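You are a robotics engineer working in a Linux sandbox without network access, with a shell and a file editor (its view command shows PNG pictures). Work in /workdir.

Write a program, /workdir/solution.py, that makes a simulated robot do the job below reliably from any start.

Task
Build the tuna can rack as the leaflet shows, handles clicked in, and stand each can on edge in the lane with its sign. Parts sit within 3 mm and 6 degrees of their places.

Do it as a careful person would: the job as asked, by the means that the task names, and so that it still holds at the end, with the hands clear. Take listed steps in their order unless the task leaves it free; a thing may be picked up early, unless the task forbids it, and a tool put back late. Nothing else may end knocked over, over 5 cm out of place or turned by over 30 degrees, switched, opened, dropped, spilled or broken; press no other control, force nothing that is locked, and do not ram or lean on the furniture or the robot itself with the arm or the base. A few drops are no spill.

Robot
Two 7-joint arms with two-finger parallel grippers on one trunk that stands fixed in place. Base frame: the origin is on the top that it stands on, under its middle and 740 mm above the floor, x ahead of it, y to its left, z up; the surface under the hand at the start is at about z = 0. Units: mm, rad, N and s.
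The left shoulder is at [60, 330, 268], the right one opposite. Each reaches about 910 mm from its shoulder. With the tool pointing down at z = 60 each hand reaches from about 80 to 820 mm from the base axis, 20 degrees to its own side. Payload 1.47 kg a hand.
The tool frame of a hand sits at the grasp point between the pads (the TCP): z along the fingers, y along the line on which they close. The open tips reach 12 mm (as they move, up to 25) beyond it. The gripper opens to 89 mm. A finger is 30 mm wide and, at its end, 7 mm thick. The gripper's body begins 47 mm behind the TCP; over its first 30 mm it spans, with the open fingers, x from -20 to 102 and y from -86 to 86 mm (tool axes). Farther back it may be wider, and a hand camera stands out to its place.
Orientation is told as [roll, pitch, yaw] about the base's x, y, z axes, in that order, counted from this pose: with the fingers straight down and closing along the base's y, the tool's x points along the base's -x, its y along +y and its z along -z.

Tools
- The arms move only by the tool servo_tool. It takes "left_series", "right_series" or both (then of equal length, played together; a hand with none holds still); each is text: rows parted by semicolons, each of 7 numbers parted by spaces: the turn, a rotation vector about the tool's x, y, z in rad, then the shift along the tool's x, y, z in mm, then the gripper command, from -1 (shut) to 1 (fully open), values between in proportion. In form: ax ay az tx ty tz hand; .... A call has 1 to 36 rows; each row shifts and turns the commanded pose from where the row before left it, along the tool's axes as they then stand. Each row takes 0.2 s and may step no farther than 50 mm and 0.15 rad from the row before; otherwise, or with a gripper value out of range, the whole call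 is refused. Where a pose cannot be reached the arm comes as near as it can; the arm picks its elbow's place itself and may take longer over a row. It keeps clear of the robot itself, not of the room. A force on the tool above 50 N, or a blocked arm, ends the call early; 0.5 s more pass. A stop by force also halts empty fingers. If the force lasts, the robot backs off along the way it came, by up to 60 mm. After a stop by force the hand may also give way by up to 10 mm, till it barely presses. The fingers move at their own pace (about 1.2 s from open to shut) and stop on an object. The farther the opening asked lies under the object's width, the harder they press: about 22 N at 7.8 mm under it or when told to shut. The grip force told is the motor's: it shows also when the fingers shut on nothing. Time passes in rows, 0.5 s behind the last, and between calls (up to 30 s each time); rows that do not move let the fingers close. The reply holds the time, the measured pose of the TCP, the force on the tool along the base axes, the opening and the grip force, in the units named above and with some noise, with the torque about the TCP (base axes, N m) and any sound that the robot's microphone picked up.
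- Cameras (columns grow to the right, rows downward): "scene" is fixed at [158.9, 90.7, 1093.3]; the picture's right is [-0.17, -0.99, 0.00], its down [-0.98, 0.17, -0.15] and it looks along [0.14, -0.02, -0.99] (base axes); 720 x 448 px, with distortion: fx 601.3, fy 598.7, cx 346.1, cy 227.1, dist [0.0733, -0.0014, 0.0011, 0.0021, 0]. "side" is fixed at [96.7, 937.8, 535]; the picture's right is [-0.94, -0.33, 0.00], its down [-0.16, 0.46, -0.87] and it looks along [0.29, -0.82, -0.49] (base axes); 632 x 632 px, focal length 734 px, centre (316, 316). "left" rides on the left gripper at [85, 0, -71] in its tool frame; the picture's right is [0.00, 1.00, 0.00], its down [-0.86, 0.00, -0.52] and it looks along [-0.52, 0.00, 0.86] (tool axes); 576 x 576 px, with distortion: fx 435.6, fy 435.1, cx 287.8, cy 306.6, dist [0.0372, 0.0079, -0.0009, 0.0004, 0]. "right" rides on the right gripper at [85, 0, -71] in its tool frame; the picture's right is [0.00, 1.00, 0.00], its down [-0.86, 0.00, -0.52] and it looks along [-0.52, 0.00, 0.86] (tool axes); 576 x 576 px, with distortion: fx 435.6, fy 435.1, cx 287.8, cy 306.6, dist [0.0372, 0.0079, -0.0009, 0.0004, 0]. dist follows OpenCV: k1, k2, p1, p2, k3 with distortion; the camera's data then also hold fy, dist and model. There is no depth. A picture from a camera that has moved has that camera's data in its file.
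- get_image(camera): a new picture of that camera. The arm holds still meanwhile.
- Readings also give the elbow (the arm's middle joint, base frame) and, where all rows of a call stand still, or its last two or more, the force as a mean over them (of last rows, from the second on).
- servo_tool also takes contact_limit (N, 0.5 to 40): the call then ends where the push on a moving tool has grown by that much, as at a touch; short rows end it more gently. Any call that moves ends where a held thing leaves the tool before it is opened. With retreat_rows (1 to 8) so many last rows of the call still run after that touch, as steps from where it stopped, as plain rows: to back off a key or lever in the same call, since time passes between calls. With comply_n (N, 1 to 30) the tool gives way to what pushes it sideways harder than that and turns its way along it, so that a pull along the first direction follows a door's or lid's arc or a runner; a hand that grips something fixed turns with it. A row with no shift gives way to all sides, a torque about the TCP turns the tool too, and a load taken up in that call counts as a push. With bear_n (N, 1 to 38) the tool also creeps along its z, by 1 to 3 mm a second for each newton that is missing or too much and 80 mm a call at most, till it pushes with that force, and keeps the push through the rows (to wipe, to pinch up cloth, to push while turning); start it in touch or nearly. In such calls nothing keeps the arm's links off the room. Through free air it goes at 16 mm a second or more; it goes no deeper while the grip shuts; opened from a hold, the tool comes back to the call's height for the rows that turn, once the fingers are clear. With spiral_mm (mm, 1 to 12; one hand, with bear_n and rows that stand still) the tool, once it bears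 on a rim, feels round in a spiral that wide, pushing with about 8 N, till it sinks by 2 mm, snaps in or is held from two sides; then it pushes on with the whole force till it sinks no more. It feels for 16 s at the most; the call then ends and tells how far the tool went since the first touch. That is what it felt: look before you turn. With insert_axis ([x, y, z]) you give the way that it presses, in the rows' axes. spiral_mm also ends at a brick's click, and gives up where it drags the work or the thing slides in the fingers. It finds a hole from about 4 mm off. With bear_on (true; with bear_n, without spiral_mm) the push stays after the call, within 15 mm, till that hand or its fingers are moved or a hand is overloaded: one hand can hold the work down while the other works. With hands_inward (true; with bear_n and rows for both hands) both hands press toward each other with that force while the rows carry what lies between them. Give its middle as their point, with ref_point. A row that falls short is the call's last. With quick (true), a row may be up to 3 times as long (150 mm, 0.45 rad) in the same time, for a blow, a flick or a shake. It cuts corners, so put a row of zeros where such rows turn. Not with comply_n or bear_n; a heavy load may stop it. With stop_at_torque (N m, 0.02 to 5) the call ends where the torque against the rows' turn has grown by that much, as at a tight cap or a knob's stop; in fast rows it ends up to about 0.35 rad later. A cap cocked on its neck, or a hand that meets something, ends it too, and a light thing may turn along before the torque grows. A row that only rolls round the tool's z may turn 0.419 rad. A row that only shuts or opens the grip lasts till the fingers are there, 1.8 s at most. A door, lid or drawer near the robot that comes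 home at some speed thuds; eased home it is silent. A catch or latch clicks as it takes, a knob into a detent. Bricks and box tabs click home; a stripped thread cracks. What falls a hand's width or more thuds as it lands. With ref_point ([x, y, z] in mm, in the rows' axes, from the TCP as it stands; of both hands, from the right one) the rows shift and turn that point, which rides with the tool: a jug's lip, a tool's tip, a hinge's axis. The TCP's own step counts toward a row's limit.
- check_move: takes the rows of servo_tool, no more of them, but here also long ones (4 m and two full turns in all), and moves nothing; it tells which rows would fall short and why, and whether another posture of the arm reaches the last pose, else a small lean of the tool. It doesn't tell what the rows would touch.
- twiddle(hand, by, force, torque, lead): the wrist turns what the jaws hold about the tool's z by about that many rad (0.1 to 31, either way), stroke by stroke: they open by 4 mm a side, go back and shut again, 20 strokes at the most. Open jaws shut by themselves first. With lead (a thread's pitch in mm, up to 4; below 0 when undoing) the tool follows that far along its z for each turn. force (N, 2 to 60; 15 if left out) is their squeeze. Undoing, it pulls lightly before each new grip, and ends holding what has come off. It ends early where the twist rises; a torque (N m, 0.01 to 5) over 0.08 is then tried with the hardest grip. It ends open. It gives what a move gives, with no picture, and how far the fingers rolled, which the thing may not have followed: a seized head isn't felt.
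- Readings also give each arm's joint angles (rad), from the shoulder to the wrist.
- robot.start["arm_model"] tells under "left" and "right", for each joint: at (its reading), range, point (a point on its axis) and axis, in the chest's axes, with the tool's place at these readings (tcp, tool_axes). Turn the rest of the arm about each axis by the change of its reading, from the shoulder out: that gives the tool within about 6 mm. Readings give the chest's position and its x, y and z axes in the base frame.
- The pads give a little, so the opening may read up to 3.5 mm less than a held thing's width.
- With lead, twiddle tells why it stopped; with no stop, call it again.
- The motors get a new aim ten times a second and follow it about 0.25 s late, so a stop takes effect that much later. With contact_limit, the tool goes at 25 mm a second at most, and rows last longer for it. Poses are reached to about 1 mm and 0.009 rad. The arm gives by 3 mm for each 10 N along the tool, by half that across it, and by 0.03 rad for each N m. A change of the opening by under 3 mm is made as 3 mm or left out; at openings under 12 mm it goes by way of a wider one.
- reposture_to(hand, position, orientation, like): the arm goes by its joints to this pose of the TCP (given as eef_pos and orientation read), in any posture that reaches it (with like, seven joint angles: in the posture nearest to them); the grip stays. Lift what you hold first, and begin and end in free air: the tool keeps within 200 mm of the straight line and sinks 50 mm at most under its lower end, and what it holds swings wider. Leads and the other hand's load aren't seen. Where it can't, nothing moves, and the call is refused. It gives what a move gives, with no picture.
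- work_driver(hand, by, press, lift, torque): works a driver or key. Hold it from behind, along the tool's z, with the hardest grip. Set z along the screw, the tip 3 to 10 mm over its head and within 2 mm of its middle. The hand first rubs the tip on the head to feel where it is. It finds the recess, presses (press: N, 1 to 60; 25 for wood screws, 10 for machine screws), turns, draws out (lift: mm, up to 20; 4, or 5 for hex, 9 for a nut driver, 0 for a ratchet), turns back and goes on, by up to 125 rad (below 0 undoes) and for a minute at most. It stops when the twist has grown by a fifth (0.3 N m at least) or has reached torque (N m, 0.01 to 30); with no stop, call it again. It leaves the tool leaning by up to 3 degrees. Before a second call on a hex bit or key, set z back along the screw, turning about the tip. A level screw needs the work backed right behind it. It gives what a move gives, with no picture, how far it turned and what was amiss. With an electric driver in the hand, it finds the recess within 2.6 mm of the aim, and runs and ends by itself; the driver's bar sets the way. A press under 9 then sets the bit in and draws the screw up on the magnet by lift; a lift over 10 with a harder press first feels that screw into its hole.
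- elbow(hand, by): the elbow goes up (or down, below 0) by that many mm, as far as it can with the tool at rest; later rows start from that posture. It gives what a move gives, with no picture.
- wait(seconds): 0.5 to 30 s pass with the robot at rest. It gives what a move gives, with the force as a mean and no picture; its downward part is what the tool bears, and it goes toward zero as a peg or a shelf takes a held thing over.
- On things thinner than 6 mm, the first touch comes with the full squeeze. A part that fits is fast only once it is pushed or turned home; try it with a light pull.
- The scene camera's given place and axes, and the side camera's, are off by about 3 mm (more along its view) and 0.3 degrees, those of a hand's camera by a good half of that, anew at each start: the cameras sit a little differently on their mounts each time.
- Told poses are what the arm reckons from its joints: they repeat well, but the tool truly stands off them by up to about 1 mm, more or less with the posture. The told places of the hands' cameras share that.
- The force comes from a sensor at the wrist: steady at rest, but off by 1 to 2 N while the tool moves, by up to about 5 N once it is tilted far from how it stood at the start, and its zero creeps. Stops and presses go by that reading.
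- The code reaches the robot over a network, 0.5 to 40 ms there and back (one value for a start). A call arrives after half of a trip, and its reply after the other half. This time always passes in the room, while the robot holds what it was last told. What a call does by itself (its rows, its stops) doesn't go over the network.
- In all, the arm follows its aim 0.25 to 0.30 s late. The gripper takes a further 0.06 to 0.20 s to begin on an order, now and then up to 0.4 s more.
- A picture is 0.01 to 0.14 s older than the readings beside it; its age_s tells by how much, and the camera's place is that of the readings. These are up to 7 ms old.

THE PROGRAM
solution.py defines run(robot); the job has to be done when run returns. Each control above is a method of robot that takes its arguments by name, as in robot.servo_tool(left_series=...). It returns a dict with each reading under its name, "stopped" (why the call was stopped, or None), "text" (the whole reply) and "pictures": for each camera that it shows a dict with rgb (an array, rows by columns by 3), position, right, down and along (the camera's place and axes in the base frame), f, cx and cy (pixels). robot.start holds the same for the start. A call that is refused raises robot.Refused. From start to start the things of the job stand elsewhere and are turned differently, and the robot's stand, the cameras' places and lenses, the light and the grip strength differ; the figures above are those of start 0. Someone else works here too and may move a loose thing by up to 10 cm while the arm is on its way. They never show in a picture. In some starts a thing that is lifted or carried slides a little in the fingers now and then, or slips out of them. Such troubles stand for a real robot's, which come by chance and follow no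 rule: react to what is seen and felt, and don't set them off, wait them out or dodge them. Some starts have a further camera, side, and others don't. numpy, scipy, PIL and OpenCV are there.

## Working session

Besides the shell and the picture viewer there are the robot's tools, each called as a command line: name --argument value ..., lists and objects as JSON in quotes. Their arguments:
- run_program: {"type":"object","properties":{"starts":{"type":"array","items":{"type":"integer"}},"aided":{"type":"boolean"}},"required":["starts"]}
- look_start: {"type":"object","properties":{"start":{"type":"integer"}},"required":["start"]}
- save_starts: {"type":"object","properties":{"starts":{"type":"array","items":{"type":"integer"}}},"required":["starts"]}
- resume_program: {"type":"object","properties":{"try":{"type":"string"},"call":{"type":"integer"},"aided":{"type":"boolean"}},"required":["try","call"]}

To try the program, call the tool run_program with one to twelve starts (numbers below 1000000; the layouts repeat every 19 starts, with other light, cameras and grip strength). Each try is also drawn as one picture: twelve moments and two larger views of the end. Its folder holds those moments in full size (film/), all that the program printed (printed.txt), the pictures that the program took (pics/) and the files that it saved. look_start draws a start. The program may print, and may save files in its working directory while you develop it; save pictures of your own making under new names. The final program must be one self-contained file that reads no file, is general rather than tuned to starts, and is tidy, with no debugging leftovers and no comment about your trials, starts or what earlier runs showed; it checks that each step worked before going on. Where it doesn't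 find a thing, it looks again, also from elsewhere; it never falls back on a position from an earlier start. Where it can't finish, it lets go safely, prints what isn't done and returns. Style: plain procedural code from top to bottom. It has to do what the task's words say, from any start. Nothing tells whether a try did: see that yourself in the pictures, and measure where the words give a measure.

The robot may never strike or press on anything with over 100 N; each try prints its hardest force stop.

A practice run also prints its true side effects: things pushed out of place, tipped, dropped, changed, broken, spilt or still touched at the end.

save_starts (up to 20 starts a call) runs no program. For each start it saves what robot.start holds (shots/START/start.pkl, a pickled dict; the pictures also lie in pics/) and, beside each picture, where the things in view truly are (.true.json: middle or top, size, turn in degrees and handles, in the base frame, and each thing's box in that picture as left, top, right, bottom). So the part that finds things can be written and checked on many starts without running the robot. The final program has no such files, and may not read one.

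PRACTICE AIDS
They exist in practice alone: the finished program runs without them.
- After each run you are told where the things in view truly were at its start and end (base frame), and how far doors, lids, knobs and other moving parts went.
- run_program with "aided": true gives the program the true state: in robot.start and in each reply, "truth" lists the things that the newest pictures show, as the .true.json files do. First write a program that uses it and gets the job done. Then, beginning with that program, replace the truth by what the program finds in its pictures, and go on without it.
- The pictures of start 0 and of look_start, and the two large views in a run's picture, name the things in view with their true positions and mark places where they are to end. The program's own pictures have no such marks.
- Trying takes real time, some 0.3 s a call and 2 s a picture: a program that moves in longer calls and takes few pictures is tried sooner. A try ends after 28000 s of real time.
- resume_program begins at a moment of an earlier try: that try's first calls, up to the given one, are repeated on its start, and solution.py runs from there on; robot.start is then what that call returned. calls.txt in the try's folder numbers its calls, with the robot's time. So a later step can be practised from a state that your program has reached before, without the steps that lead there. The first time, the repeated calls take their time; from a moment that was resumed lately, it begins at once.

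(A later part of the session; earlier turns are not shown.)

View /workdir/tmp/m.png

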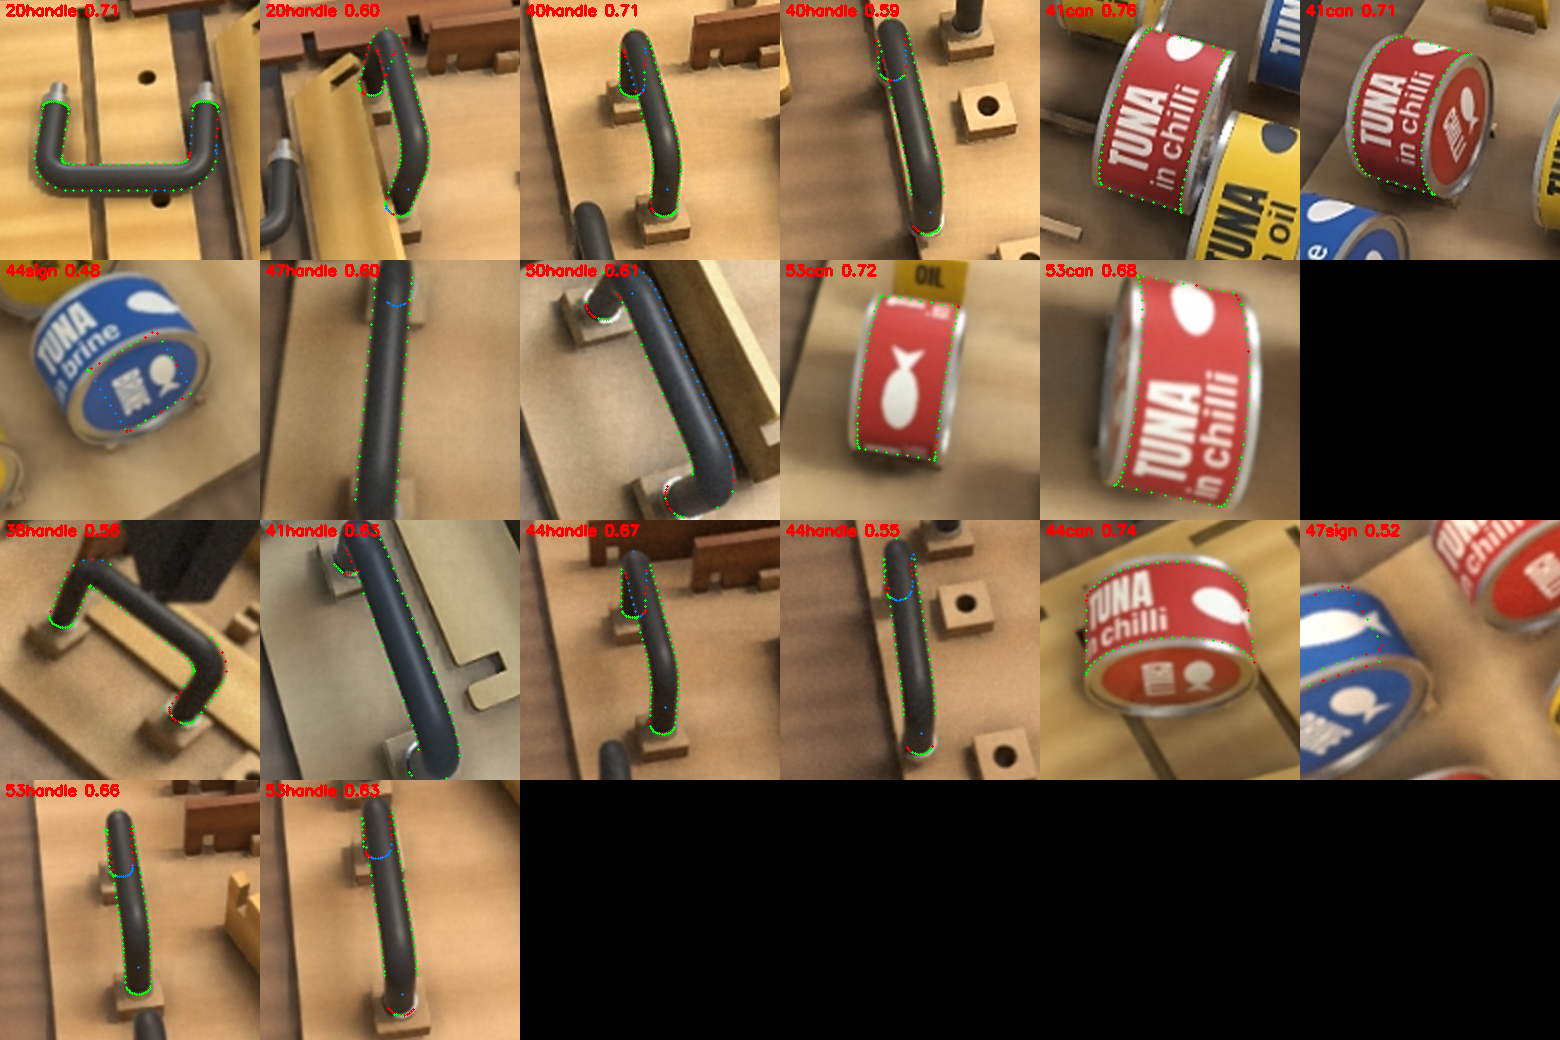

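```bash
cd /workdir && cat mk.sh && wc -l src/* && cat src/a_motion.py
```

```text
cd /workdir/src; cat [a-e]_*.py z_debug.py $1 > ../solution.py; python3 -m py_compile ../solution.py
  197 src/a_motion.py
  140 src/b_shapes.py
  178 src/c_vision.py
   42 src/collect.py
  159 src/d_search.py
  352 src/e_job.py
   30 src/ex10.py
   51 src/ex5.py
   38 src/ex6.py
   28 src/ex7.py
   34 src/ex8.py
   22 src/ex9.py
   78 src/z_debug.py
 1349 total
"""Builds the tuna can rack from its leaflet and stands the cans in their lanes.

Poses are 4 x 4 matrices in mm. A hand's frame is its tool frame with z turned
up, so its camera rides on its -x side. A part's frame lies in the middle of its
underside, x along it, y through it; the base's lies in the middle of its top.
"""
import cv2
import numpy as np
from numpy.linalg import inv, norm
from scipy import fft
from scipy.optimize import least_squares
from scipy.spatial.transform import Rotation

S = {}
TOOL = np.diag([-1.0, 1.0, -1.0, 1.0])
SIDE = {"left": 1, "right": -1}
OPEN = 89.0
TRAVEL_Z = 170.0


class GiveUp(Exception):
    """A step could not be done."""


class Lost(Exception):
    """The part has left the fingers."""


# ---------------------------------------------------------------- poses

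def pose(x=0.0, y=0.0, z=0.0, roll=0.0, pitch=0.0, yaw=0.0):
    matrix = np.eye(4)
    matrix[:3, :3] = Rotation.from_euler("xyz", [roll, pitch, yaw]).as_matrix()
    matrix[:3, 3] = x, y, z
    return matrix


def numbers(matrix):
    return np.r_[matrix[:3, 3], Rotation.from_matrix(matrix[:3, :3]).as_euler("xyz")]


def level(matrix, z=None):
    x, y, height, _, _, yaw = numbers(matrix)
    return pose(x, y, height if z is None else z, yaw=yaw)


def carry(matrix, points):
    return np.asarray(points, float) @ matrix[:3, :3].T + matrix[:3, 3]


def between(start, goal, share):
    change = inv(start) @ goal
    change[:3, :3] = (Rotation.from_matrix(change[:3, :3]) ** share).as_matrix()
    change[:3, 3] *= share
    return start @ change


def apart(one, other):
    return norm(one[:2, 3] - other[:2, 3])


HALF_TURN = pose(yaw=np.pi)


# ---------------------------------------------------------------- arms

def read(hand, name):
    return S["reply"][f"{hand}_{name}"]


def where(hand):
    return pose(*read(hand, "eef_pos"), *read(hand, "orientation"))


def hear(hand, reply):
    """Keep a reply, and notice if the load has gone."""
    S["reply"] = reply
    if S["load"] and hand == S["working"] and read(hand, "gripper_width") < S["load"] - 4:
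        S["load"], S["aim"][hand] = None, where(hand)
        raise Lost


def move(hand, goal=None, width=None, step=45.0, rest=0, **options):
    """Servo straight to a pose. True if the move was not stopped."""
    start = S["aim"][hand]
    goal = start if goal is None else goal
    if width is not None:
        S["grip"][hand] = width / (OPEN / 2) - 1
    change = inv(start) @ goal
    turn = Rotation.from_matrix(change[:3, :3]).as_rotvec()
    count = int(np.clip(np.ceil(max(norm(change[:3, 3]) / step, norm(turn) / 0.14)), 1, 36 - rest))
    flip = np.diag(TOOL)[:3]
    rows = [np.r_[flip * turn, flip * Rotation.from_rotvec(-turn * i / count).apply(change[:3, 3])] / count
            for i in range(count)] + [np.zeros(6)] * rest
    text = "; ".join(" ".join(f"{value:.6f}" for value in [*row, S["grip"][hand]]) for row in rows)
    hear(hand, S["robot"].servo_tool(**{f"{hand}_series": text}, **options))
    S["aim"][hand] = goal
    if S["reply"]["stopped"]:
        way = goal[:3, 3] - start[:3, 3]
        share = (where(hand)[:3, 3] - start[:3, 3]) @ way / max(way @ way, 1.0)
        reached = between(start, goal, share)
        S["aim"][hand] = reached if norm((where(hand) - reached)[:3, 3]) < 1.5 else where(hand)
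    return not S["reply"]["stopped"]


def rise(hand, z):
    """Go straight up to a height, unless the hand is there already."""
    if where(hand)[2, 3] < z - 2:
        move(hand, level(S["aim"][hand], z))


def forward(hand, joints):
    """The hand's pose at these joint angles, with the joints' places and axes."""
    model = S["robot"].start["arm_model"][hand]
    chain = pose(*S["robot"].start["chest position"])
    points, axes = [], []
    for point, axis, angle in zip(np.array(model["point"]), np.array(model["axis"]), joints - model["at"]):
        points.append(carry(chain, point))
        axes.append(chain[:3, :3] @ axis)
        link = np.eye(4)
        link[:3, :3] = Rotation.from_rotvec(axis * angle).as_matrix()
        link[:3, 3] = point - link[:3, :3] @ point
        chain = chain @ link
    tool = pose(*model["tcp"])
    tool[:3, :3] = np.array(model["tool_axes"]).T
    return chain @ tool @ TOOL, np.array(points), np.array(axes)


def solve_joints(hand, goal, joints, fixed):
    """Joint angles for a pose, one joint kept as given, and their room to the limits."""
    joints = np.array(joints, float)
    free = np.arange(7) != fixed
    for _ in range(40):
        got, points, axes = forward(hand, joints)
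        error = np.r_[(goal - got)[:3, 3] / 300, Rotation.from_matrix(goal[:3, :3] @ got[:3, :3].T).as_rotvec()]
        if norm(error) < 1e-3:
            break
        jacobian = np.vstack([np.cross(axes, got[:3, 3] - points).T / 300, axes.T])[:, free]
        change = np.linalg.solve(jacobian.T @ jacobian + 1e-4 * np.eye(6), jacobian.T @ error)
        joints[free] += change * min(1.0, 0.4 / np.abs(change).max())
    joints[6] = (joints[6] + np.pi) % (2 * np.pi) - np.pi
    low, high = np.array(S["robot"].start["arm_model"][hand]["range"]).T
    room = np.minimum(joints - low, high - joints) - [0, 0, 0, 0, 0, 0, 0.15]
    return joints, room.min() if norm(error) < 1e-3 else -1.0


def bearing(hand, place):
    """The direction from the arm's shoulder to a pose."""
    shoulder = S["robot"].start["arm_model"][hand]["point"][0]
    return np.arctan2(place[1, 3] - shoulder[1], place[0, 3] - shoulder[0])


def reposture(hand, goal, joints):
    """Go to a pose by the joints, in shorter legs where the arm finds no way. True if the hand got there."""
    start, done = np.array(read(hand, "joint angles")), 0.0
    while done < 1:
        for leg in (1, 0.5, 0.33, 0.2, 0.12, 0.08, 0.04):
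            share = min(done + leg, 1)
            via = start + (joints - start) * share
            place = goal if share == 1 else forward(hand, via)[0]
            x, y, z, *angles = map(float, numbers(place))
            try:
                hear(hand, S["robot"].reposture_to(hand=hand, position=[x, y, z], orientation=angles,
                                                   like=via.tolist()))
                break
            except S["robot"].Refused:
                pass
        else:
            return False
        if S["reply"]["stopped"]:
            S["aim"][hand] = where(hand)
            return False
        S["aim"][hand], done = place, share
    return True


def travel(hand, goals, z):
    """Go to a height over whichever of these poses suits the arm best, and return that pose.

    Close to its shoulder the arm needs its wrist turned over; with a load it avoids changing that.
    """
    choices = []
    for goal in goals:
        swing = -SIDE[hand] * bearing(hand, goal)
        for seed, fixed in (([swing, -0.3, 0, 2.5, 0, 1, 0], 2), ([swing + 0.9, -0.4, -0.9, 2.7, 2.6, -0.7, 0], 4)):
            joints, room = solve_joints(hand, goal, seed, fixed)
            way = np.abs(joints - read(hand, "joint angles"))
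            flips = way[4] > 1.5
            cost = way.max() + 0.2 * way.sum() + 20 * max(0.25 - room, 0) + 10 * (flips if S["load"] else fixed == 4)
            if room > 0.06:
                choices.append((cost, goal, joints, fixed, TRAVEL_Z + 30 * flips))
    for _, goal, joints, fixed, height in sorted(choices, key=lambda choice: choice[0]):
        rise(hand, height)
        for over in (level(goal, max(z, height)), level(goal, 150)):
            if reposture(hand, over, solve_joints(hand, over, joints, fixed)[0]) and move(hand, level(goal, z), rest=2):
                return goal
    raise GiveUp(f"the {hand} arm cannot get to {goals[0][:3, 3].round()}")
```

```bash
cd /workdir && cat src/e_job.py
```

```text
# ---------------------------------------------------------------- the rack

SIDE_SPOT = {"left": (330.0, 410.0), "right": (330.0, -200.0)}
MIDDLE_SPOT = (320.0, 100.0)


def rack():
    return model([("base", pose())] + S["placed"])


def sight_base(view, guess, reach=4.0):
    thing = rack()
    place = comb([view], thing, guess, x=steps(reach, reach / 4), y=steps(reach, reach / 4),
                 z=steps(2 * reach - 8, 2.7), yaw=steps(reach, reach / 3) / 200)[0]
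    return fit([view], thing, place, [3, 3, 3, 0.005, 0.005, 0.03], (6, 4, 2.5, 2.5))


def find_base(hand, held=None):
    """Look for the base from above: where it was last, then from other sides and over other spots."""
    x, y = MIDDLE_SPOT if S["base"] is None else S["base"][:2, 3]
    for dx, dy, turn in ((0, 0, 90), (0, 0, 270), (0, 0, 180), (0, 150, 90), (0, -150, 270), (60, 0, 180)):
        spot = pose(x + dx, y + dy, 300)
        travel(hand, [spot @ pose(yaw=bearing(hand, spot) + np.radians(turn)) @ pose(-60)], 300)
        view = look(hand)
        if held:
            view = past(view, held[0], view["hand"] @ held[1])
        guesses = sweep(edge_layers([view], rack(), spot[:2, 3], BASE_TOP), spot[:2, 3], BASE_TOP,
                        np.radians(range(0, 360, 2)), 8)
        place, share = max((sight_base(view, guess) for guess in guesses), key=lambda seen: seen[1], default=(0, 0))
        if share > 0.52:
            S["base"] = level(place, BASE_TOP)
            return
    raise GiveUp("the base is not to be seen")


def calibrate(hand):
    """Learn how the hand's camera sits, by looking at the base with the hand turned three ways."""
    for attempt in range(4):
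        if attempt or S["base"] is None:
            find_base(hand)
        base, views, seen = S["base"], [], []
        for turn in np.radians((60, 180, 300)):
            at = pose(*base[:2, 3], TRAVEL_Z, yaw=bearing(hand, base) + turn)
            if views:
                move(hand, at, rest=2)
            else:
                travel(hand, [at], TRAVEL_Z)
            views.append(look(hand))
            seen.append(sight_base(views[-1], base, 8.0))
        mount, base, misfit = mount_error(views, [place for place, _ in seen])
        if misfit < 3 and min(share for _, share in seen) > 0.55:
            S["mount"][hand], S["base"] = mount, base
            S["calibrated"].add(hand)
            return
    raise GiveUp(f"the {hand} camera's views of the base do not agree")


def park(hand):
    spot = pose(330, 380 * SIDE[hand], 250)
    travel(hand, [spot @ pose(yaw=np.pi / 2), spot @ pose(yaw=-np.pi / 2)], 250)


def take_turn(hand):
    """Clear the other hand away and make this one ready."""
    if S["working"] != hand:
        park("right" if hand == "left" else "left")
        S["working"] = hand
    if hand not in S["calibrated"]:
        calibrate(hand)


# ---------------------------------------------------------------- picking

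GRIP_AT = {"panel": pose(-5, 0, 44), "rail": pose(-7, 0, 38), "sign": pose(0, 0, 41),
           "handle": pose(0, 0, 61), "can": pose(0, 0, 68)}
THICK = {"panel": 6.0, "rail": 6.0, "sign": 6.0, "handle": 12.0, "can": 38.0}
HOME_SIDE = {"panel": "left", "rail": "left", "handle": "left", "sign": "right", "can": "right"}


def survey(hand, spot):
    """Two pictures of a stretch of the table, from opposite sides."""
    take_turn(hand)
    move(hand, width=OPEN)
    views = []
    middle = pose(*spot, 340)
    for turn in (np.pi / 2, -np.pi / 2):
        travel(hand, [middle @ pose(yaw=bearing(hand, middle) + turn) @ pose(-100)], 340)
        views.append(look(hand))
    return views


def loose_parts(kind, colour):
    """Yield hand and pose for the parts of a kind that are not built in yet, looking ever farther for them."""
    home = HOME_SIDE[kind]
    away = "right" if home == "left" else "left"
    x, y = SIDE_SPOT[home]
    stops = [(home, (x, y)), (home, (x, y)), (home, (x + 50, y + 60)), (home, (x, y - 80)),
             (home, MIDDLE_SPOT), (away, SIDE_SPOT[away])]
    for i, (hand, spot) in enumerate(stops):
        if i or hand not in S["surveys"]:
            S["surveys"][hand] = survey(hand, spot), spot, {}
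        views, spot, stock = S["surveys"][hand]
        if (kind, colour) not in stock:
            stock[kind, colour] = [place for place in find_parts(views, kind, colour, spot)
                                   if (np.abs((inv(S["base"]) @ place)[:2, 3]) > [125, 104]).any()]
        while stock[kind, colour]:
            yield hand, stock[kind, colour].pop(0)


def holding(hand, thickness):
    return -4 < read(hand, "gripper_width") - thickness < 2 and read(hand, "finger_force") > 8


def take(hand, kind, guess):
    """Look at a standing part from close by, grip it and lift it. Gives its pose in the hand, or None."""
    if kind == "rail":
        travel(hand, [guess @ pose(yaw=turn) @ pose(-20) for turn in (np.pi / 2, -np.pi / 2)], TRAVEL_Z)
        (place, share), = sight([look(hand)], kind, guess, 10)
        if share < 0.45:
            return None
        guess = level(place, guess[2, 3])
    back = pose(-max(SIZE[kind][0] / 2 - 70, 0))
    options = [guess @ turn @ back @ GRIP_AT[kind] for turn in (pose(), HALF_TURN)]
    guess = travel(hand, options, guess[2, 3] + SIZE[kind][2] + 55) @ inv(back @ GRIP_AT[kind])
    (place, share), = sight([look(hand)], kind, guess, 6)
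    if share < 0.42:
        return None
    if kind == "rail":
        place = place @ pose((inv(place) @ guess)[0, 3])
    place = level(place, guess[2, 3])
    grip = place @ GRIP_AT[kind]
    move(hand, level(grip, place[2, 3] + SIZE[kind][2] + 35), width=THICK[kind] + 18)
    move(hand, width=THICK[kind] + 18)
    if move(hand, grip, contact_limit=6):
        move(hand, width=0)
        held = inv(where(hand)) @ place
        if holding(hand, THICK[kind]):
            move(hand, grip @ pose(z=20), step=10)
            if holding(hand, THICK[kind]):
                S["load"] = THICK[kind]
                return pose(held[0, 3], 0, held[2, 3])
            if read(hand, "gripper_width") > 3:
                move(hand, grip, contact_limit=3)
        move(hand, width=THICK[kind] + 18)
    return None


def pick(kind, colour):
    """Find a part and take it. Gives the hand, and the part's pose in it."""
    for hand, guess in loose_parts(kind, colour):
        take_turn(hand)
        held = take(hand, kind, guess)
        if held is not None:
            return hand, held
    raise GiveUp(f"found no {colour or ''} {kind} to take")


# ---------------------------------------------------------------- placing

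FINGER_TIP = 25.5
SIDEWAYS = (0, 0.5, -0.5, 0, 1.0, -1.0, 1.6, -1.6)
ROUND = ((0, 0), (1, 0), (-1, 0), (0, 1), (0, -1), (2, 0), (-2, 0), (1, 1), (-1, -1), (1, -1), (-1, 1), (0, 2), (0, -2))
BESIDE = {"panel": pose(8), "sign": pose(0, -7), "handle": pose(0, 10)}


def height_over(hand, held, target):
    return (inv(target) @ where(hand) @ held)[2, 3]


def let_go(hand, kind):
    S["load"] = None
    move(hand, width=read(hand, "gripper_width") + (5 if kind == "can" else 8))


def regrip(hand, kind, goal):
    """Loosen the fingers round a standing part, shift the hand and shut them again."""
    S["load"] = None
    move(hand, width=THICK[kind] + 3.5)
    move(hand, goal, step=4, contact_limit=5)
    move(hand, width=0)
    S["load"] = THICK[kind]


def slide_felt(hand, held, flat):
    """Stand the held part on a flat spot, and tell how much lower it hangs than thought."""
    if move(hand, flat @ pose(z=20) @ inv(held), contact_limit=5):
        move(hand, flat @ pose(z=-4) @ inv(held), step=2, contact_limit=3)
    return height_over(hand, held, flat)


def slot_in(hand, kind, held, target):
    """Dip a plate's near corner into its slot, slide it to the slot's end, level it and lower it."""
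    half, rim = SIZE[kind][0] / 2, -(inv(S["base"]) @ target)[2, 3]

    def corner(x, y, z, lift=5.8):
        return target @ pose(x - half, y, z, pitch=-lift / (2 * half)) @ pose(half) @ inv(held)

    for y in SIDEWAYS:
        if not move(hand, corner(3.5, y, rim + 4), contact_limit=15):
            return False
        if move(hand, corner(3.5, y, rim - 3.5), step=2, contact_limit=4):
            move(hand, corner(-2.5, y, rim - 3.5), step=1, contact_limit=2.5)
            x = (inv(target) @ S["aim"][hand] @ held @ pose(-half))[0, 3] + half
            if move(hand, corner(x, y, 2.5, 0), step=0.5, contact_limit=10):
                move(hand, corner(x + 0.6, y, -3, 0), step=1.5, contact_limit=6)
                if height_over(hand, held, target) < 2.5:
                    return True
        move(hand, S["aim"][hand] @ pose(z=4))
    return False


def lap_on(hand, kind, held, target):
    """Lower a rail into the panels' notches until its own notches have taken the panels."""
    for x, y in ROUND:
        move(hand, target @ pose(0, y, 45) @ inv(held), contact_limit=15)
        for along in (x, x + 0.9, x - 0.9, x + 1.8, x - 1.8, x + 2.7, x - 2.7):
            move(hand, level(target @ pose(along, y) @ inv(held), S["aim"][hand][2, 3]))
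            move(hand, target @ pose(along, y, 8.5) @ inv(held), step=2, contact_limit=3)
            height = height_over(hand, held, target)
            if height < 11.5:
                return True
            if height > 26:
                break
            move(hand, S["aim"][hand] @ pose(z=3))
        else:
            regrip(hand, kind, target @ pose(0, y, 14) @ inv(held))
            return False
    return False


def click_in(hand, kind, held, target):
    """Feel a handle's pins into their holes and push until it clicks."""
    for x, y in ROUND:
        move(hand, S["aim"][hand] @ pose(z=3))
        move(hand, target @ pose(0.9 * x, 0.9 * y, 12) @ inv(held), contact_limit=15)
        move(hand, target @ pose(0.9 * x, 0.9 * y, -3) @ inv(held), step=2, contact_limit=5)
        if height_over(hand, held, target) < 7:
            move(hand, S["aim"][hand] @ pose(z=-12), step=2, contact_limit=18)
            return True
    return False


def set_down(hand, kind, held, target):
    """Lower a can into its lane."""
    move(hand, target @ pose(z=-3) @ inv(held), step=4, contact_limit=4)
    return height_over(hand, held, target) < 12


def press_home(hand, kind, target, force):
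    """Push on a part's top with shut fingers, and tell how much too high it sits."""
    top = target @ pose(z=SIZE[kind][2] + FINGER_TIP)
    move(hand, top @ pose(z=18), step=10)
    move(hand, width=0)
    move(hand, top @ pose(z=-3 - force / 3), step=3, contact_limit=force)
    height = (inv(top) @ where(hand))[2, 3]
    move(hand, top @ pose(z=25), width=20)
    return height


PUT = {"panel": slot_in, "sign": slot_in, "rail": lap_on, "handle": click_in, "can": set_down}
IN_HAND = {"handle": [1, 0.3, 0.3, 0.03, 0.003, 0.005], "rail": [0.1, 0.5, 0.1, 0.002, 0.001, 0.004]}


def sight_held(view, kind, held):
    place, share = fit([view], alone(kind), view["hand"] @ held, IN_HAND.get(kind, [1.5, 0.5, 0.1, 0.002, 0.001, 0.004]))
    return inv(view["hand"]) @ place, share


def put(hand, kind, held, spot):
    """Carry a part to its spot on the base and put it in."""
    doubt = 0.38 if kind == "can" else 0.5
    for _ in range(6):
        top = BASE_TOP + max([0] + [place[2, 3] + SIZE[other][2] for other, place in S["placed"]])
        hover = max(top + 16, 60) - held[2, 3]
        options = [S["base"] @ spot @ turn @ inv(held) for turn in (pose(), HALF_TURN)]
        turned = spot if travel(hand, options, hover) is options[0] else spot @ HALF_TURN
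        view = look(hand)
        seen, _ = sight_held(view, kind, held)
        base, share = sight_base(past(view, kind, view["hand"] @ seen), S["base"])
        if share < doubt:
            find_base(hand, (kind, held))
            doubt = 0.35
            continue
        S["base"] = base = level(base)
        target = base @ turned
        if kind in BESIDE:
            flat = base @ BESIDE[kind] @ level(turned, 0)
            move(hand, level(flat @ inv(seen), hover))
            slide = slide_felt(hand, seen, flat)
            if slide > 2:
                regrip(hand, kind, flat @ inv(held))
                continue
            seen = seen @ pose(z=-slide)
            move(hand, S["aim"][hand] @ pose(z=4))
        else:
            move(hand, level(target @ inv(seen), hover))
        if PUT[kind](hand, kind, seen, target):
            clicked = "snap" in S["reply"].get("heard", "")
            let_go(hand, kind)
            if kind == "can":
                move(hand, S["aim"][hand] @ pose(z=30), step=10)
            else:
                press_home(hand, kind, target, 35 if kind == "handle" and not clicked else 8)
            return
    raise GiveUp(f"the {kind} does not go in")


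def leaflet_steps():
    """Kind, colour and pose on the base of each part, in the leaflet's order."""
    quarter = np.pi / 2
    return ([("panel", None, pose(x, MIDDLE_Y, -8, yaw=quarter)) for x in PANEL_X]
            + [("rail", None, pose(0, MIDDLE_Y + y, 2)) for y in (-74.5, 74.5)]
            + [("handle", "dark", pose(x, MIDDLE_Y, -9, yaw=quarter)) for x in HANDLE_X]
            + [("sign", colour, pose(x, SIGN_Y, -9)) for colour, x in LANE_X.items()]
            + [("can", colour, pose(x * 1.02, MIDDLE_Y + y, yaw=quarter))
               for colour, x in LANE_X.items() for y in (34.5, -34.5)])


def begin(robot):
    S.clear()
    S.update(robot=robot, reply=robot.start, base=None, placed=[], surveys={}, calibrated=set(), working=None, load=None,
             mount={hand: pose() for hand in SIDE}, grip={hand: 1.0 for hand in SIDE})
    S["aim"] = {hand: where(hand) for hand in SIDE}


def build_in(kind, colour, spot):
    """Fetch one part and put it in, starting over if it slips out of the fingers."""
    for _ in range(5):
        try:
            hand, held = pick(kind, colour)
            put(hand, kind, held, spot)
            S["placed"].append((kind, spot))
            return
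        except Lost:
            hand = S["working"]
            lost_debug(hand)
            move(hand, width=THICK[kind] + 18)
            S["surveys"].clear()
    raise GiveUp(f"the {kind} keeps slipping")


def run(robot):
    begin(robot)
    try:
        for kind, colour, spot in leaflet_steps()[len(S["placed"]):]:
            build_in(kind, colour, spot)
        park(S["working"])
        print("The rack is built and filled.")
    except GiveUp as trouble:
        print(f"Not finished: {trouble}.")
```

```bash
cd /workdir && cat src/b_shapes.py src/c_vision.py
```

```text
# ---------------------------------------------------------------- shapes
# A shape is a table of edge points. A row holds the point, the edge's direction, the normals of the two
# faces that meet there, a radius (for the outline of something round, whose axis the point lies on)
# and whether the second face looks to the darker side (1), to the lighter (-1) or to either (0).

UP = (0.0, 0.0, 1.0)
NONE = (0.0, 0.0, 0.0)


def edge(start, end, first=NONE, second=NONE, radius=0.0, dark=0):
    start, way = np.array(start, float), np.subtract(end, start)
    length = norm(way)
    count = max(3, int(length / 4)) if length > 4 else 1
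    rim = min(0.5, 1.5 / length)
    return [[*(start + share * way), *(way / length), *first, *second, radius, dark]
            for share in np.linspace(rim, 1 - rim, count)]


def opening(corners, dark=1):
    """The rim of an opening in the base's top, corners counter-clockwise."""
    rows = []
    for (x0, y0), (x1, y1) in zip(corners, np.roll(corners, -1, 0)):
        inward = np.array([y0 - y1, x1 - x0, 0]) / np.hypot(x1 - x0, y1 - y0)
        rows += edge((x0, y0, 0), (x1, y1, 0), UP, inward, dark=dark)
    return rows


def oblong(x, y, length, width):
    return [(x + a * length / 2, y + b * width / 2) for a, b in ((-1, -1), (1, -1), (1, 1), (-1, 1))]


def arc(x, y, radius, first, last, count):
    angles = np.radians(np.linspace(first, last, count))
    return list(zip(x + radius * np.cos(angles), y + radius * np.sin(angles)))


def base_shape():
    rows = opening(oblong(0, 0, 250, 208)[::-1], dark=0)
    for x in PANEL_X:
        rows += opening(oblong(x, MIDDLE_Y, 7, 173))
    for x in LANE_X.values():
        rows += opening(oblong(x, SIGN_Y, 35, 7))
    for x in HANDLE_X:
        for y in (MIDDLE_Y - 35, MIDDLE_Y + 35):
            rows += opening(arc(x, y, 4.6, 0, 337.5, 16))
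    return np.array(rows)


def plate_shape(half):
    """A 6 mm plate from the +x half of its outline, going round from the underside to the top."""
    corners = np.array(half + [(-x, z) for x, z in half[::-1]], float)
    ways = np.roll(corners, -1, 0) - corners
    normals = np.c_[ways[:, 1], 0 * ways[:, 0], -ways[:, 0]] / norm(ways, axis=1)[:, None]
    rows = []
    for i, ((x, z), (dx, dz)) in enumerate(zip(corners, ways)):
        if np.hypot(dx, dz) > 4:
            for y in (-3, 3):
                rows += edge((x, y, z), (x + dx, y, z + dz), normals[i], (0, y / 3, 0))
        if np.cross(normals[i], normals[i - 1])[1] > 0 and z > 0:
            rows += edge((x, -3, z), (x, 3, z), normals[i], normals[i - 1]) * 2
    return np.array(rows)


def handle_shape():
    half = [(35, HANDLE_FOOT)] + arc(35 - HANDLE_BEND, HANDLE_BAR - HANDLE_BEND, HANDLE_BEND, 0, 90, 7)
    line = half + [(-x, z) for x, z in half[::-1]]
    rows = []
    for side in (-1, 1):
        for (x0, z0), (x1, z1) in zip(line, line[1:]):
            rows += edge((x0, 0, z0), (x1, 0, z1), radius=side * HANDLE_TUBE, dark=1)
        for end in (-1, 1):
            x, z = end * (35 - HANDLE_BEND), HANDLE_BAR - HANDLE_BEND
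            rows += edge((x, -1, z), (x, 1, z), (end, 0, 1), radius=side * (HANDLE_BEND + HANDLE_TUBE), dark=1) * 4
        ring = arc(35 * side, 0, HANDLE_TUBE, 0, 360, 37)
        for (x0, y0), (x1, y1) in zip(ring, ring[1:]):
            outward = np.array([y1 - y0, x0 - x1, 0]) / np.hypot(x1 - x0, y1 - y0)
            rows += edge((x0, y0, HANDLE_FOOT), (x1, y1, HANDLE_FOOT), outward, outward, dark=-1)
    return np.array(rows)


def can_shape():
    rows = [row for side in (-1, 1) for row in edge((0, -15, 33), (0, 15, 33), radius=side * 32.5) * 3]
    ring = arc(0, 33, 32.7, 0, 360, 55)
    for (x0, z0), (x1, z1) in zip(ring, ring[1:]):
        outward = np.array([x0 + x1, 0, z0 + z1 - 66]) / 65.4
        for y in (-CAN_LABEL, CAN_LABEL):
            rows += edge((x0, y, z0), (x1, y, z1), outward, outward)
    return np.array(rows)


MIDDLE_Y, SIGN_Y = 12.0, -90.0
PANEL_X = (-82.5, -27.5, 27.5, 82.5)
HANDLE_X = (-111.0, 111.0)
LANE_X = {"blue": -55.0, "yellow": 0.0, "red": 55.0}
HANDLE_FOOT, HANDLE_BAR, HANDLE_BEND, HANDLE_TUBE = 14.0, 51.0, 11.0, 5.9
CAN_LABEL = 16.0
BASE_TOP, TRAY_TOP = 14.0, 10.0

SHAPE = {
    "base": base_shape(),
    "panel": plate_shape([(86, 0)] + arc(83, 37, 3, 0, 90, 4) + [
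        (79.5, 40), (78, 38.5), (78, 24), (71, 24), (71, 38.5), (69.5, 40)]),
    "rail": plate_shape([(24, 0), (24, 14), (31, 14), (31, 0), (79, 0), (79, 14), (86, 14), (86, 0),
                         (95, 0), (95, 34)]),
    "sign": plate_shape([(17, 0), (17, 36)]),
    "handle": handle_shape(),
    "can": can_shape(),
}
SIZE = {"base": (250, 208, -14), "panel": (172, 6, 40), "rail": (190, 6, 34), "sign": (34, 6, 36),
        "handle": (83, 13, HANDLE_BAR + HANDLE_TUBE), "can": (66, 38, 66)}


def block(kind, place):
    """The box round a part, as its middle's pose and its half sizes with a margin."""
    return place @ pose(z=SIZE[kind][2] / 2), np.abs(SIZE[kind]) / 2 + 1.2


def shifted(shape, place):
    moved = shape.copy()
    moved[:, :12] = (shape[:, :12].reshape(-1, 3) @ place[:3, :3].T).reshape(-1, 12)
    moved[:, :3] += place[:3, 3]
    return moved


def model(parts):
    """The edges and boxes of some parts, given as kind and pose, that make one thing."""
    blocks = [block(kind, place) for kind, place in parts]
    tables = []
    for i, (kind, place) in enumerate(parts):
        table = shifted(SHAPE[kind], place)
        for middle, half in blocks[:i] + blocks[i + 1:]:
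            table = table[(np.abs(carry(inv(middle), table[:, :3])) > half).any(1)]
        tables.append(table)
    return np.vstack(tables), blocks


def alone(kind):
    return model([(kind, pose())])


# ---------------------------------------------------------------- seeing

def grain_of(image):
    """Across which direction the picture changes at each pixel, as cosine and sine of twice its angle."""
    field = ((cv2.Sobel(image, -1, 1, 0, ksize=1) + 1j * cv2.Sobel(image, -1, 0, 1, ksize=1)) ** 2).sum(2)
    field /= np.abs(field) + 250
    return np.dstack([field.real, field.imag]).astype(np.float32)


def make_view(hand, picture, at, width):
    """A picture with its camera's pose and the boxes round the fingers that show in it."""
    camera = pose(*picture["position"])
    axes = np.array([picture["right"], picture["down"], picture["along"]], float).T
    camera[:3, :3] = Rotation.from_matrix(axes).as_matrix()
    tip = np.interp(width, [0, 46, 70, 89], [25.5, 24, 19.5, 13])
    fingers = []
    for side in (-1, 1):
        fingers.append((at @ pose(0, side * (width / 2 + 8), 35 - tip), np.array([16.5, 9, 36.5])))
        fingers.append((at @ pose(0, side * (width / 2 + 46), 66 - tip), np.array([22, 44, 37])))
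    image = cv2.GaussianBlur(picture["rgb"].astype(np.float32), (0, 0), 0.7)
    return dict(picture, image=image, grain=cv2.GaussianBlur(grain_of(image), (0, 0), 0.6), hand=at,
                told=camera, camera=camera @ S["mount"][hand], blocks=fingers)


def look(hand):
    picture = S["robot"].get_image(camera=hand)["pictures"][hand]
    return make_view(hand, picture, where(hand), read(hand, "gripper_width"))


def past(view, kind, place):
    """The view without what a part hides."""
    return dict(view, blocks=[*view["blocks"], block(kind, place)])


def project(view, points):
    local = carry(inv(view["camera"]), points)
    x, y = np.moveaxis(local[..., :2] / np.maximum(local[..., 2:], 1), -1, 0)
    k1, k2, p1, p2, k3 = view.get("dist", np.zeros(5))
    r2 = np.minimum(x * x + y * y, 3)
    swell = 1 + r2 * (k1 + r2 * (k2 + r2 * k3))
    return np.stack([view["cx"] + view["f"] * (x * swell + 2 * p1 * x * y + p2 * (r2 + 2 * x * x)),
                     view["cy"] + view.get("fy", view["f"]) * (y * swell + 2 * p2 * x * y + p1 * (r2 + 2 * y * y))], -1)


def sample(image, pixels):
    flat = pixels.astype(np.float32).reshape(len(pixels), -1, 2)
    values = cv2.remap(image, flat[..., 0], flat[..., 1], cv2.INTER_LINEAR, borderMode=cv2.BORDER_REPLICATE)
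    return values.reshape(pixels.shape[:-1] + image.shape[2:])


def unit(vectors):
    return vectors / (norm(vectors, axis=-1, keepdims=True) + 1e-9)


def dot(one, other):
    return (one * other).sum(-1)


def in_sight(view, points, blocks=()):
    """Which points lie in the picture with no finger or box in front of them."""
    pixels = project(view, points)
    seen = ((pixels > 4) & (pixels < np.array(view["image"].shape[1::-1]) - 5)).all(-1)
    for i, (middle, half) in enumerate([*view["blocks"], *blocks]):
        start = carry(inv(middle), points)
        ray = carry(inv(middle), view["camera"][:3, 3]) - start + 1e-9
        low, high = (-half - start) / ray, (half - start) / ray
        enters, leaves = np.minimum(low, high).max(-1), np.maximum(low, high).min(-1)
        seen &= (enters > leaves) | ((leaves if i < len(view["blocks"]) else enters) < 0)
    return seen


def visible_edges(view, thing, place):
    """The edge points of a thing that show: place, direction and darker side in its own frame."""
    table, blocks = thing
    points, ways, radius = table[:, :3], table[:, 3:6], table[:, 12:13]
    eye = carry(inv(place), view["camera"][:3, 3])
    ray = eye - points
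    ray -= ways * dot(ray, ways)[:, None]
    lean = np.clip(radius / norm(ray, axis=1, keepdims=True), -1, 1)
    offset = radius * (np.sqrt(1 - lean ** 2) * np.cross(ways, unit(ray)) + lean * unit(ray))
    points = points + offset
    faces = dot(table[:, 6:12].reshape(-1, 2, 3), unit(ray)[:, None])
    smooth = np.abs(dot(table[:, 6:9], table[:, 9:12]) - 0.87) < 0.1
    shows = np.where(smooth, faces.prod(1) < 0, faces.max(1) > 0.15)
    outline = (np.abs(dot(unit(eye - points), ways)) < 0.9) & (dot(unit(offset), table[:, 6:9]) > -0.01)
    shows = np.where(radius[:, 0] == 0, shows, outline)
    shows &= in_sight(view, carry(place, points), [(place @ middle, half) for middle, half in blocks])
    darker = (table[:, 9:12] - unit(offset)) * table[:, 13:]
    return points[shows], ways[shows], darker[shows]


def find_edges(view, thing, place, reach):
    """Look across each edge for the picture's own edge, so many pixels to either side."""
    points, ways, darker = visible_edges(view, thing, place)
    if len(points) == 0:
        return points, np.zeros((0, 2)), np.zeros((0, 2)), np.zeros(0)
    pixels = project(view, carry(place, points))
    along = unit(project(view, carry(place, points + 0.1 * ways)) - pixels)
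    across = along[:, ::-1] * [-1, 1]
    sign = np.sign(dot(project(view, carry(place, points + 0.1 * darker)) - pixels, across))
    marks = steps(reach + 1, 0.5)
    line = pixels[:, None] + marks[:, None] * across[:, None]
    profile = sum(sample(view["image"], line + shift * along[:, None]) for shift in (-1, 0, 1)) / 3
    slope = profile[:, 2:] - profile[:, :-2]
    slope = np.where(sign[:, None] == 0, norm(slope, axis=2) / 1.5, -sign[:, None] * slope[..., :2].mean(2))
    before, peak, after = slope[:, :-2], slope[:, 1:-1], slope[:, 2:]
    merit = np.sqrt(np.maximum(peak, 0)) * (peak >= before) * (peak >= after) * np.exp(-(marks[2:-2] / reach) ** 2)
    best = np.arange(len(points)), merit.argmax(1)
    offset = marks[2:-2][best[1]] + 0.25 * ((before - after) / np.minimum(before - 2 * peak + after, -1e-3))[best]
    strength = np.where(merit[best] > 0, peak[best], 0)
    return points, pixels + offset.clip(-reach, reach)[:, None] * across, across, strength ** 2 / (strength ** 2 + 16)


def comb(views, thing, guess, **ranges):
    """Of a grid of small changes to a guess, the pose whose edges match the pictures best, and how well."""
    axes = [ranges.get(name, [0.0]) for name in ("x", "y", "z", "roll", "pitch", "yaw")]
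    changes = np.stack(np.meshgrid(*axes), -1).reshape(-1, 6)
    turns = Rotation.from_euler("xyz", changes[:, 3:]).as_matrix().transpose(0, 2, 1)
    total, count = np.zeros(len(changes)), 10
    for view in views:
        points, ways, _ = visible_edges(view, thing, guess)
        if len(points):
            along = unit(project(view, carry(guess, points + 0.1 * ways)) - project(view, carry(guess, points)))
            wanted = np.c_[along[:, 1] ** 2 - along[:, 0] ** 2, -2 * along[:, 0] * along[:, 1]]
            pixels = project(view, carry(guess, points @ turns + changes[:, None, :3]))
            total += dot(sample(view["grain"], pixels), wanted).sum(1)
            count += len(points)
    return guess @ pose(*changes[total.argmax()]), total.max() / count


def steps(reach, step):
    return np.arange(-reach, reach + step / 2, step)


def fit(views, thing, guess, freedom, reaches=(10, 6, 4, 2.5, 2.5)):
    """The pose near a guess at which a thing's edges meet the pictures', and the share that do.

    freedom is how far the guess may be off along and about the thing's own axes.
    """
    change, prior, share = np.zeros(6), 1 / np.square(freedom), 0.0
    nudges = np.diag([0.01, 0.01, 0.01, 1e-4, 1e-4, 1e-4])
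    for reach in reaches:
        found = [find_edges(view, thing, guess @ pose(*change), reach) for view in views]
        trust = np.concatenate([edges[3] for edges in found])
        if len(trust) < 12:
            return guess, 0.0

        def misses(change):
            place = guess @ pose(*change)
            return np.concatenate([dot(project(view, carry(place, points)) - pixels, across)
                                   for view, (points, pixels, across, _) in zip(views, found)])

        miss = misses(change)
        jacobian = np.array([(misses(change + nudge) - miss) / nudge.max() for nudge in nudges])
        for _ in range(5):
            weighted = jacobian * trust / (1 + (4 * miss / reach) ** 2)
            update = -np.linalg.solve(weighted @ jacobian.T + np.diag(prior), weighted @ miss + prior * change)
            change, miss = change + update, miss + update @ jacobian
        share = np.mean(trust * np.exp(-(miss / 0.9) ** 2))
    return guess @ pose(*change), share


def mount_error(views, sightings):
    """How a hand's camera sits on its mount, from the base as seen with the hand turned about one axis.

    Also gives the base's pose and by how much the views still disagree.
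    """
    def misses(values):
        mount, base = pose(*values[:6]), sightings[0] @ pose(*values[6:])
        views_apart = [numbers(inv(base) @ view["told"] @ mount @ inv(view["camera"]) @ seen)
                       / [0.3, 0.3, 0.3, 0.002, 0.002, 0.002] for view, seen in zip(views, sightings)]
        on_table = (numbers(base)[2:5] - [BASE_TOP, 0, 0]) / [0.5, 0.003, 0.003]
        return np.r_[values[:6] / [2, 2, 3, 0.004, 0.004, 0.004], on_table, np.ravel(views_apart)]

    solved = least_squares(misses, np.zeros(12))
    return pose(*solved.x[:6]), sightings[0] @ pose(*solved.x[6:]), np.abs(solved.fun[9:]).max()
```

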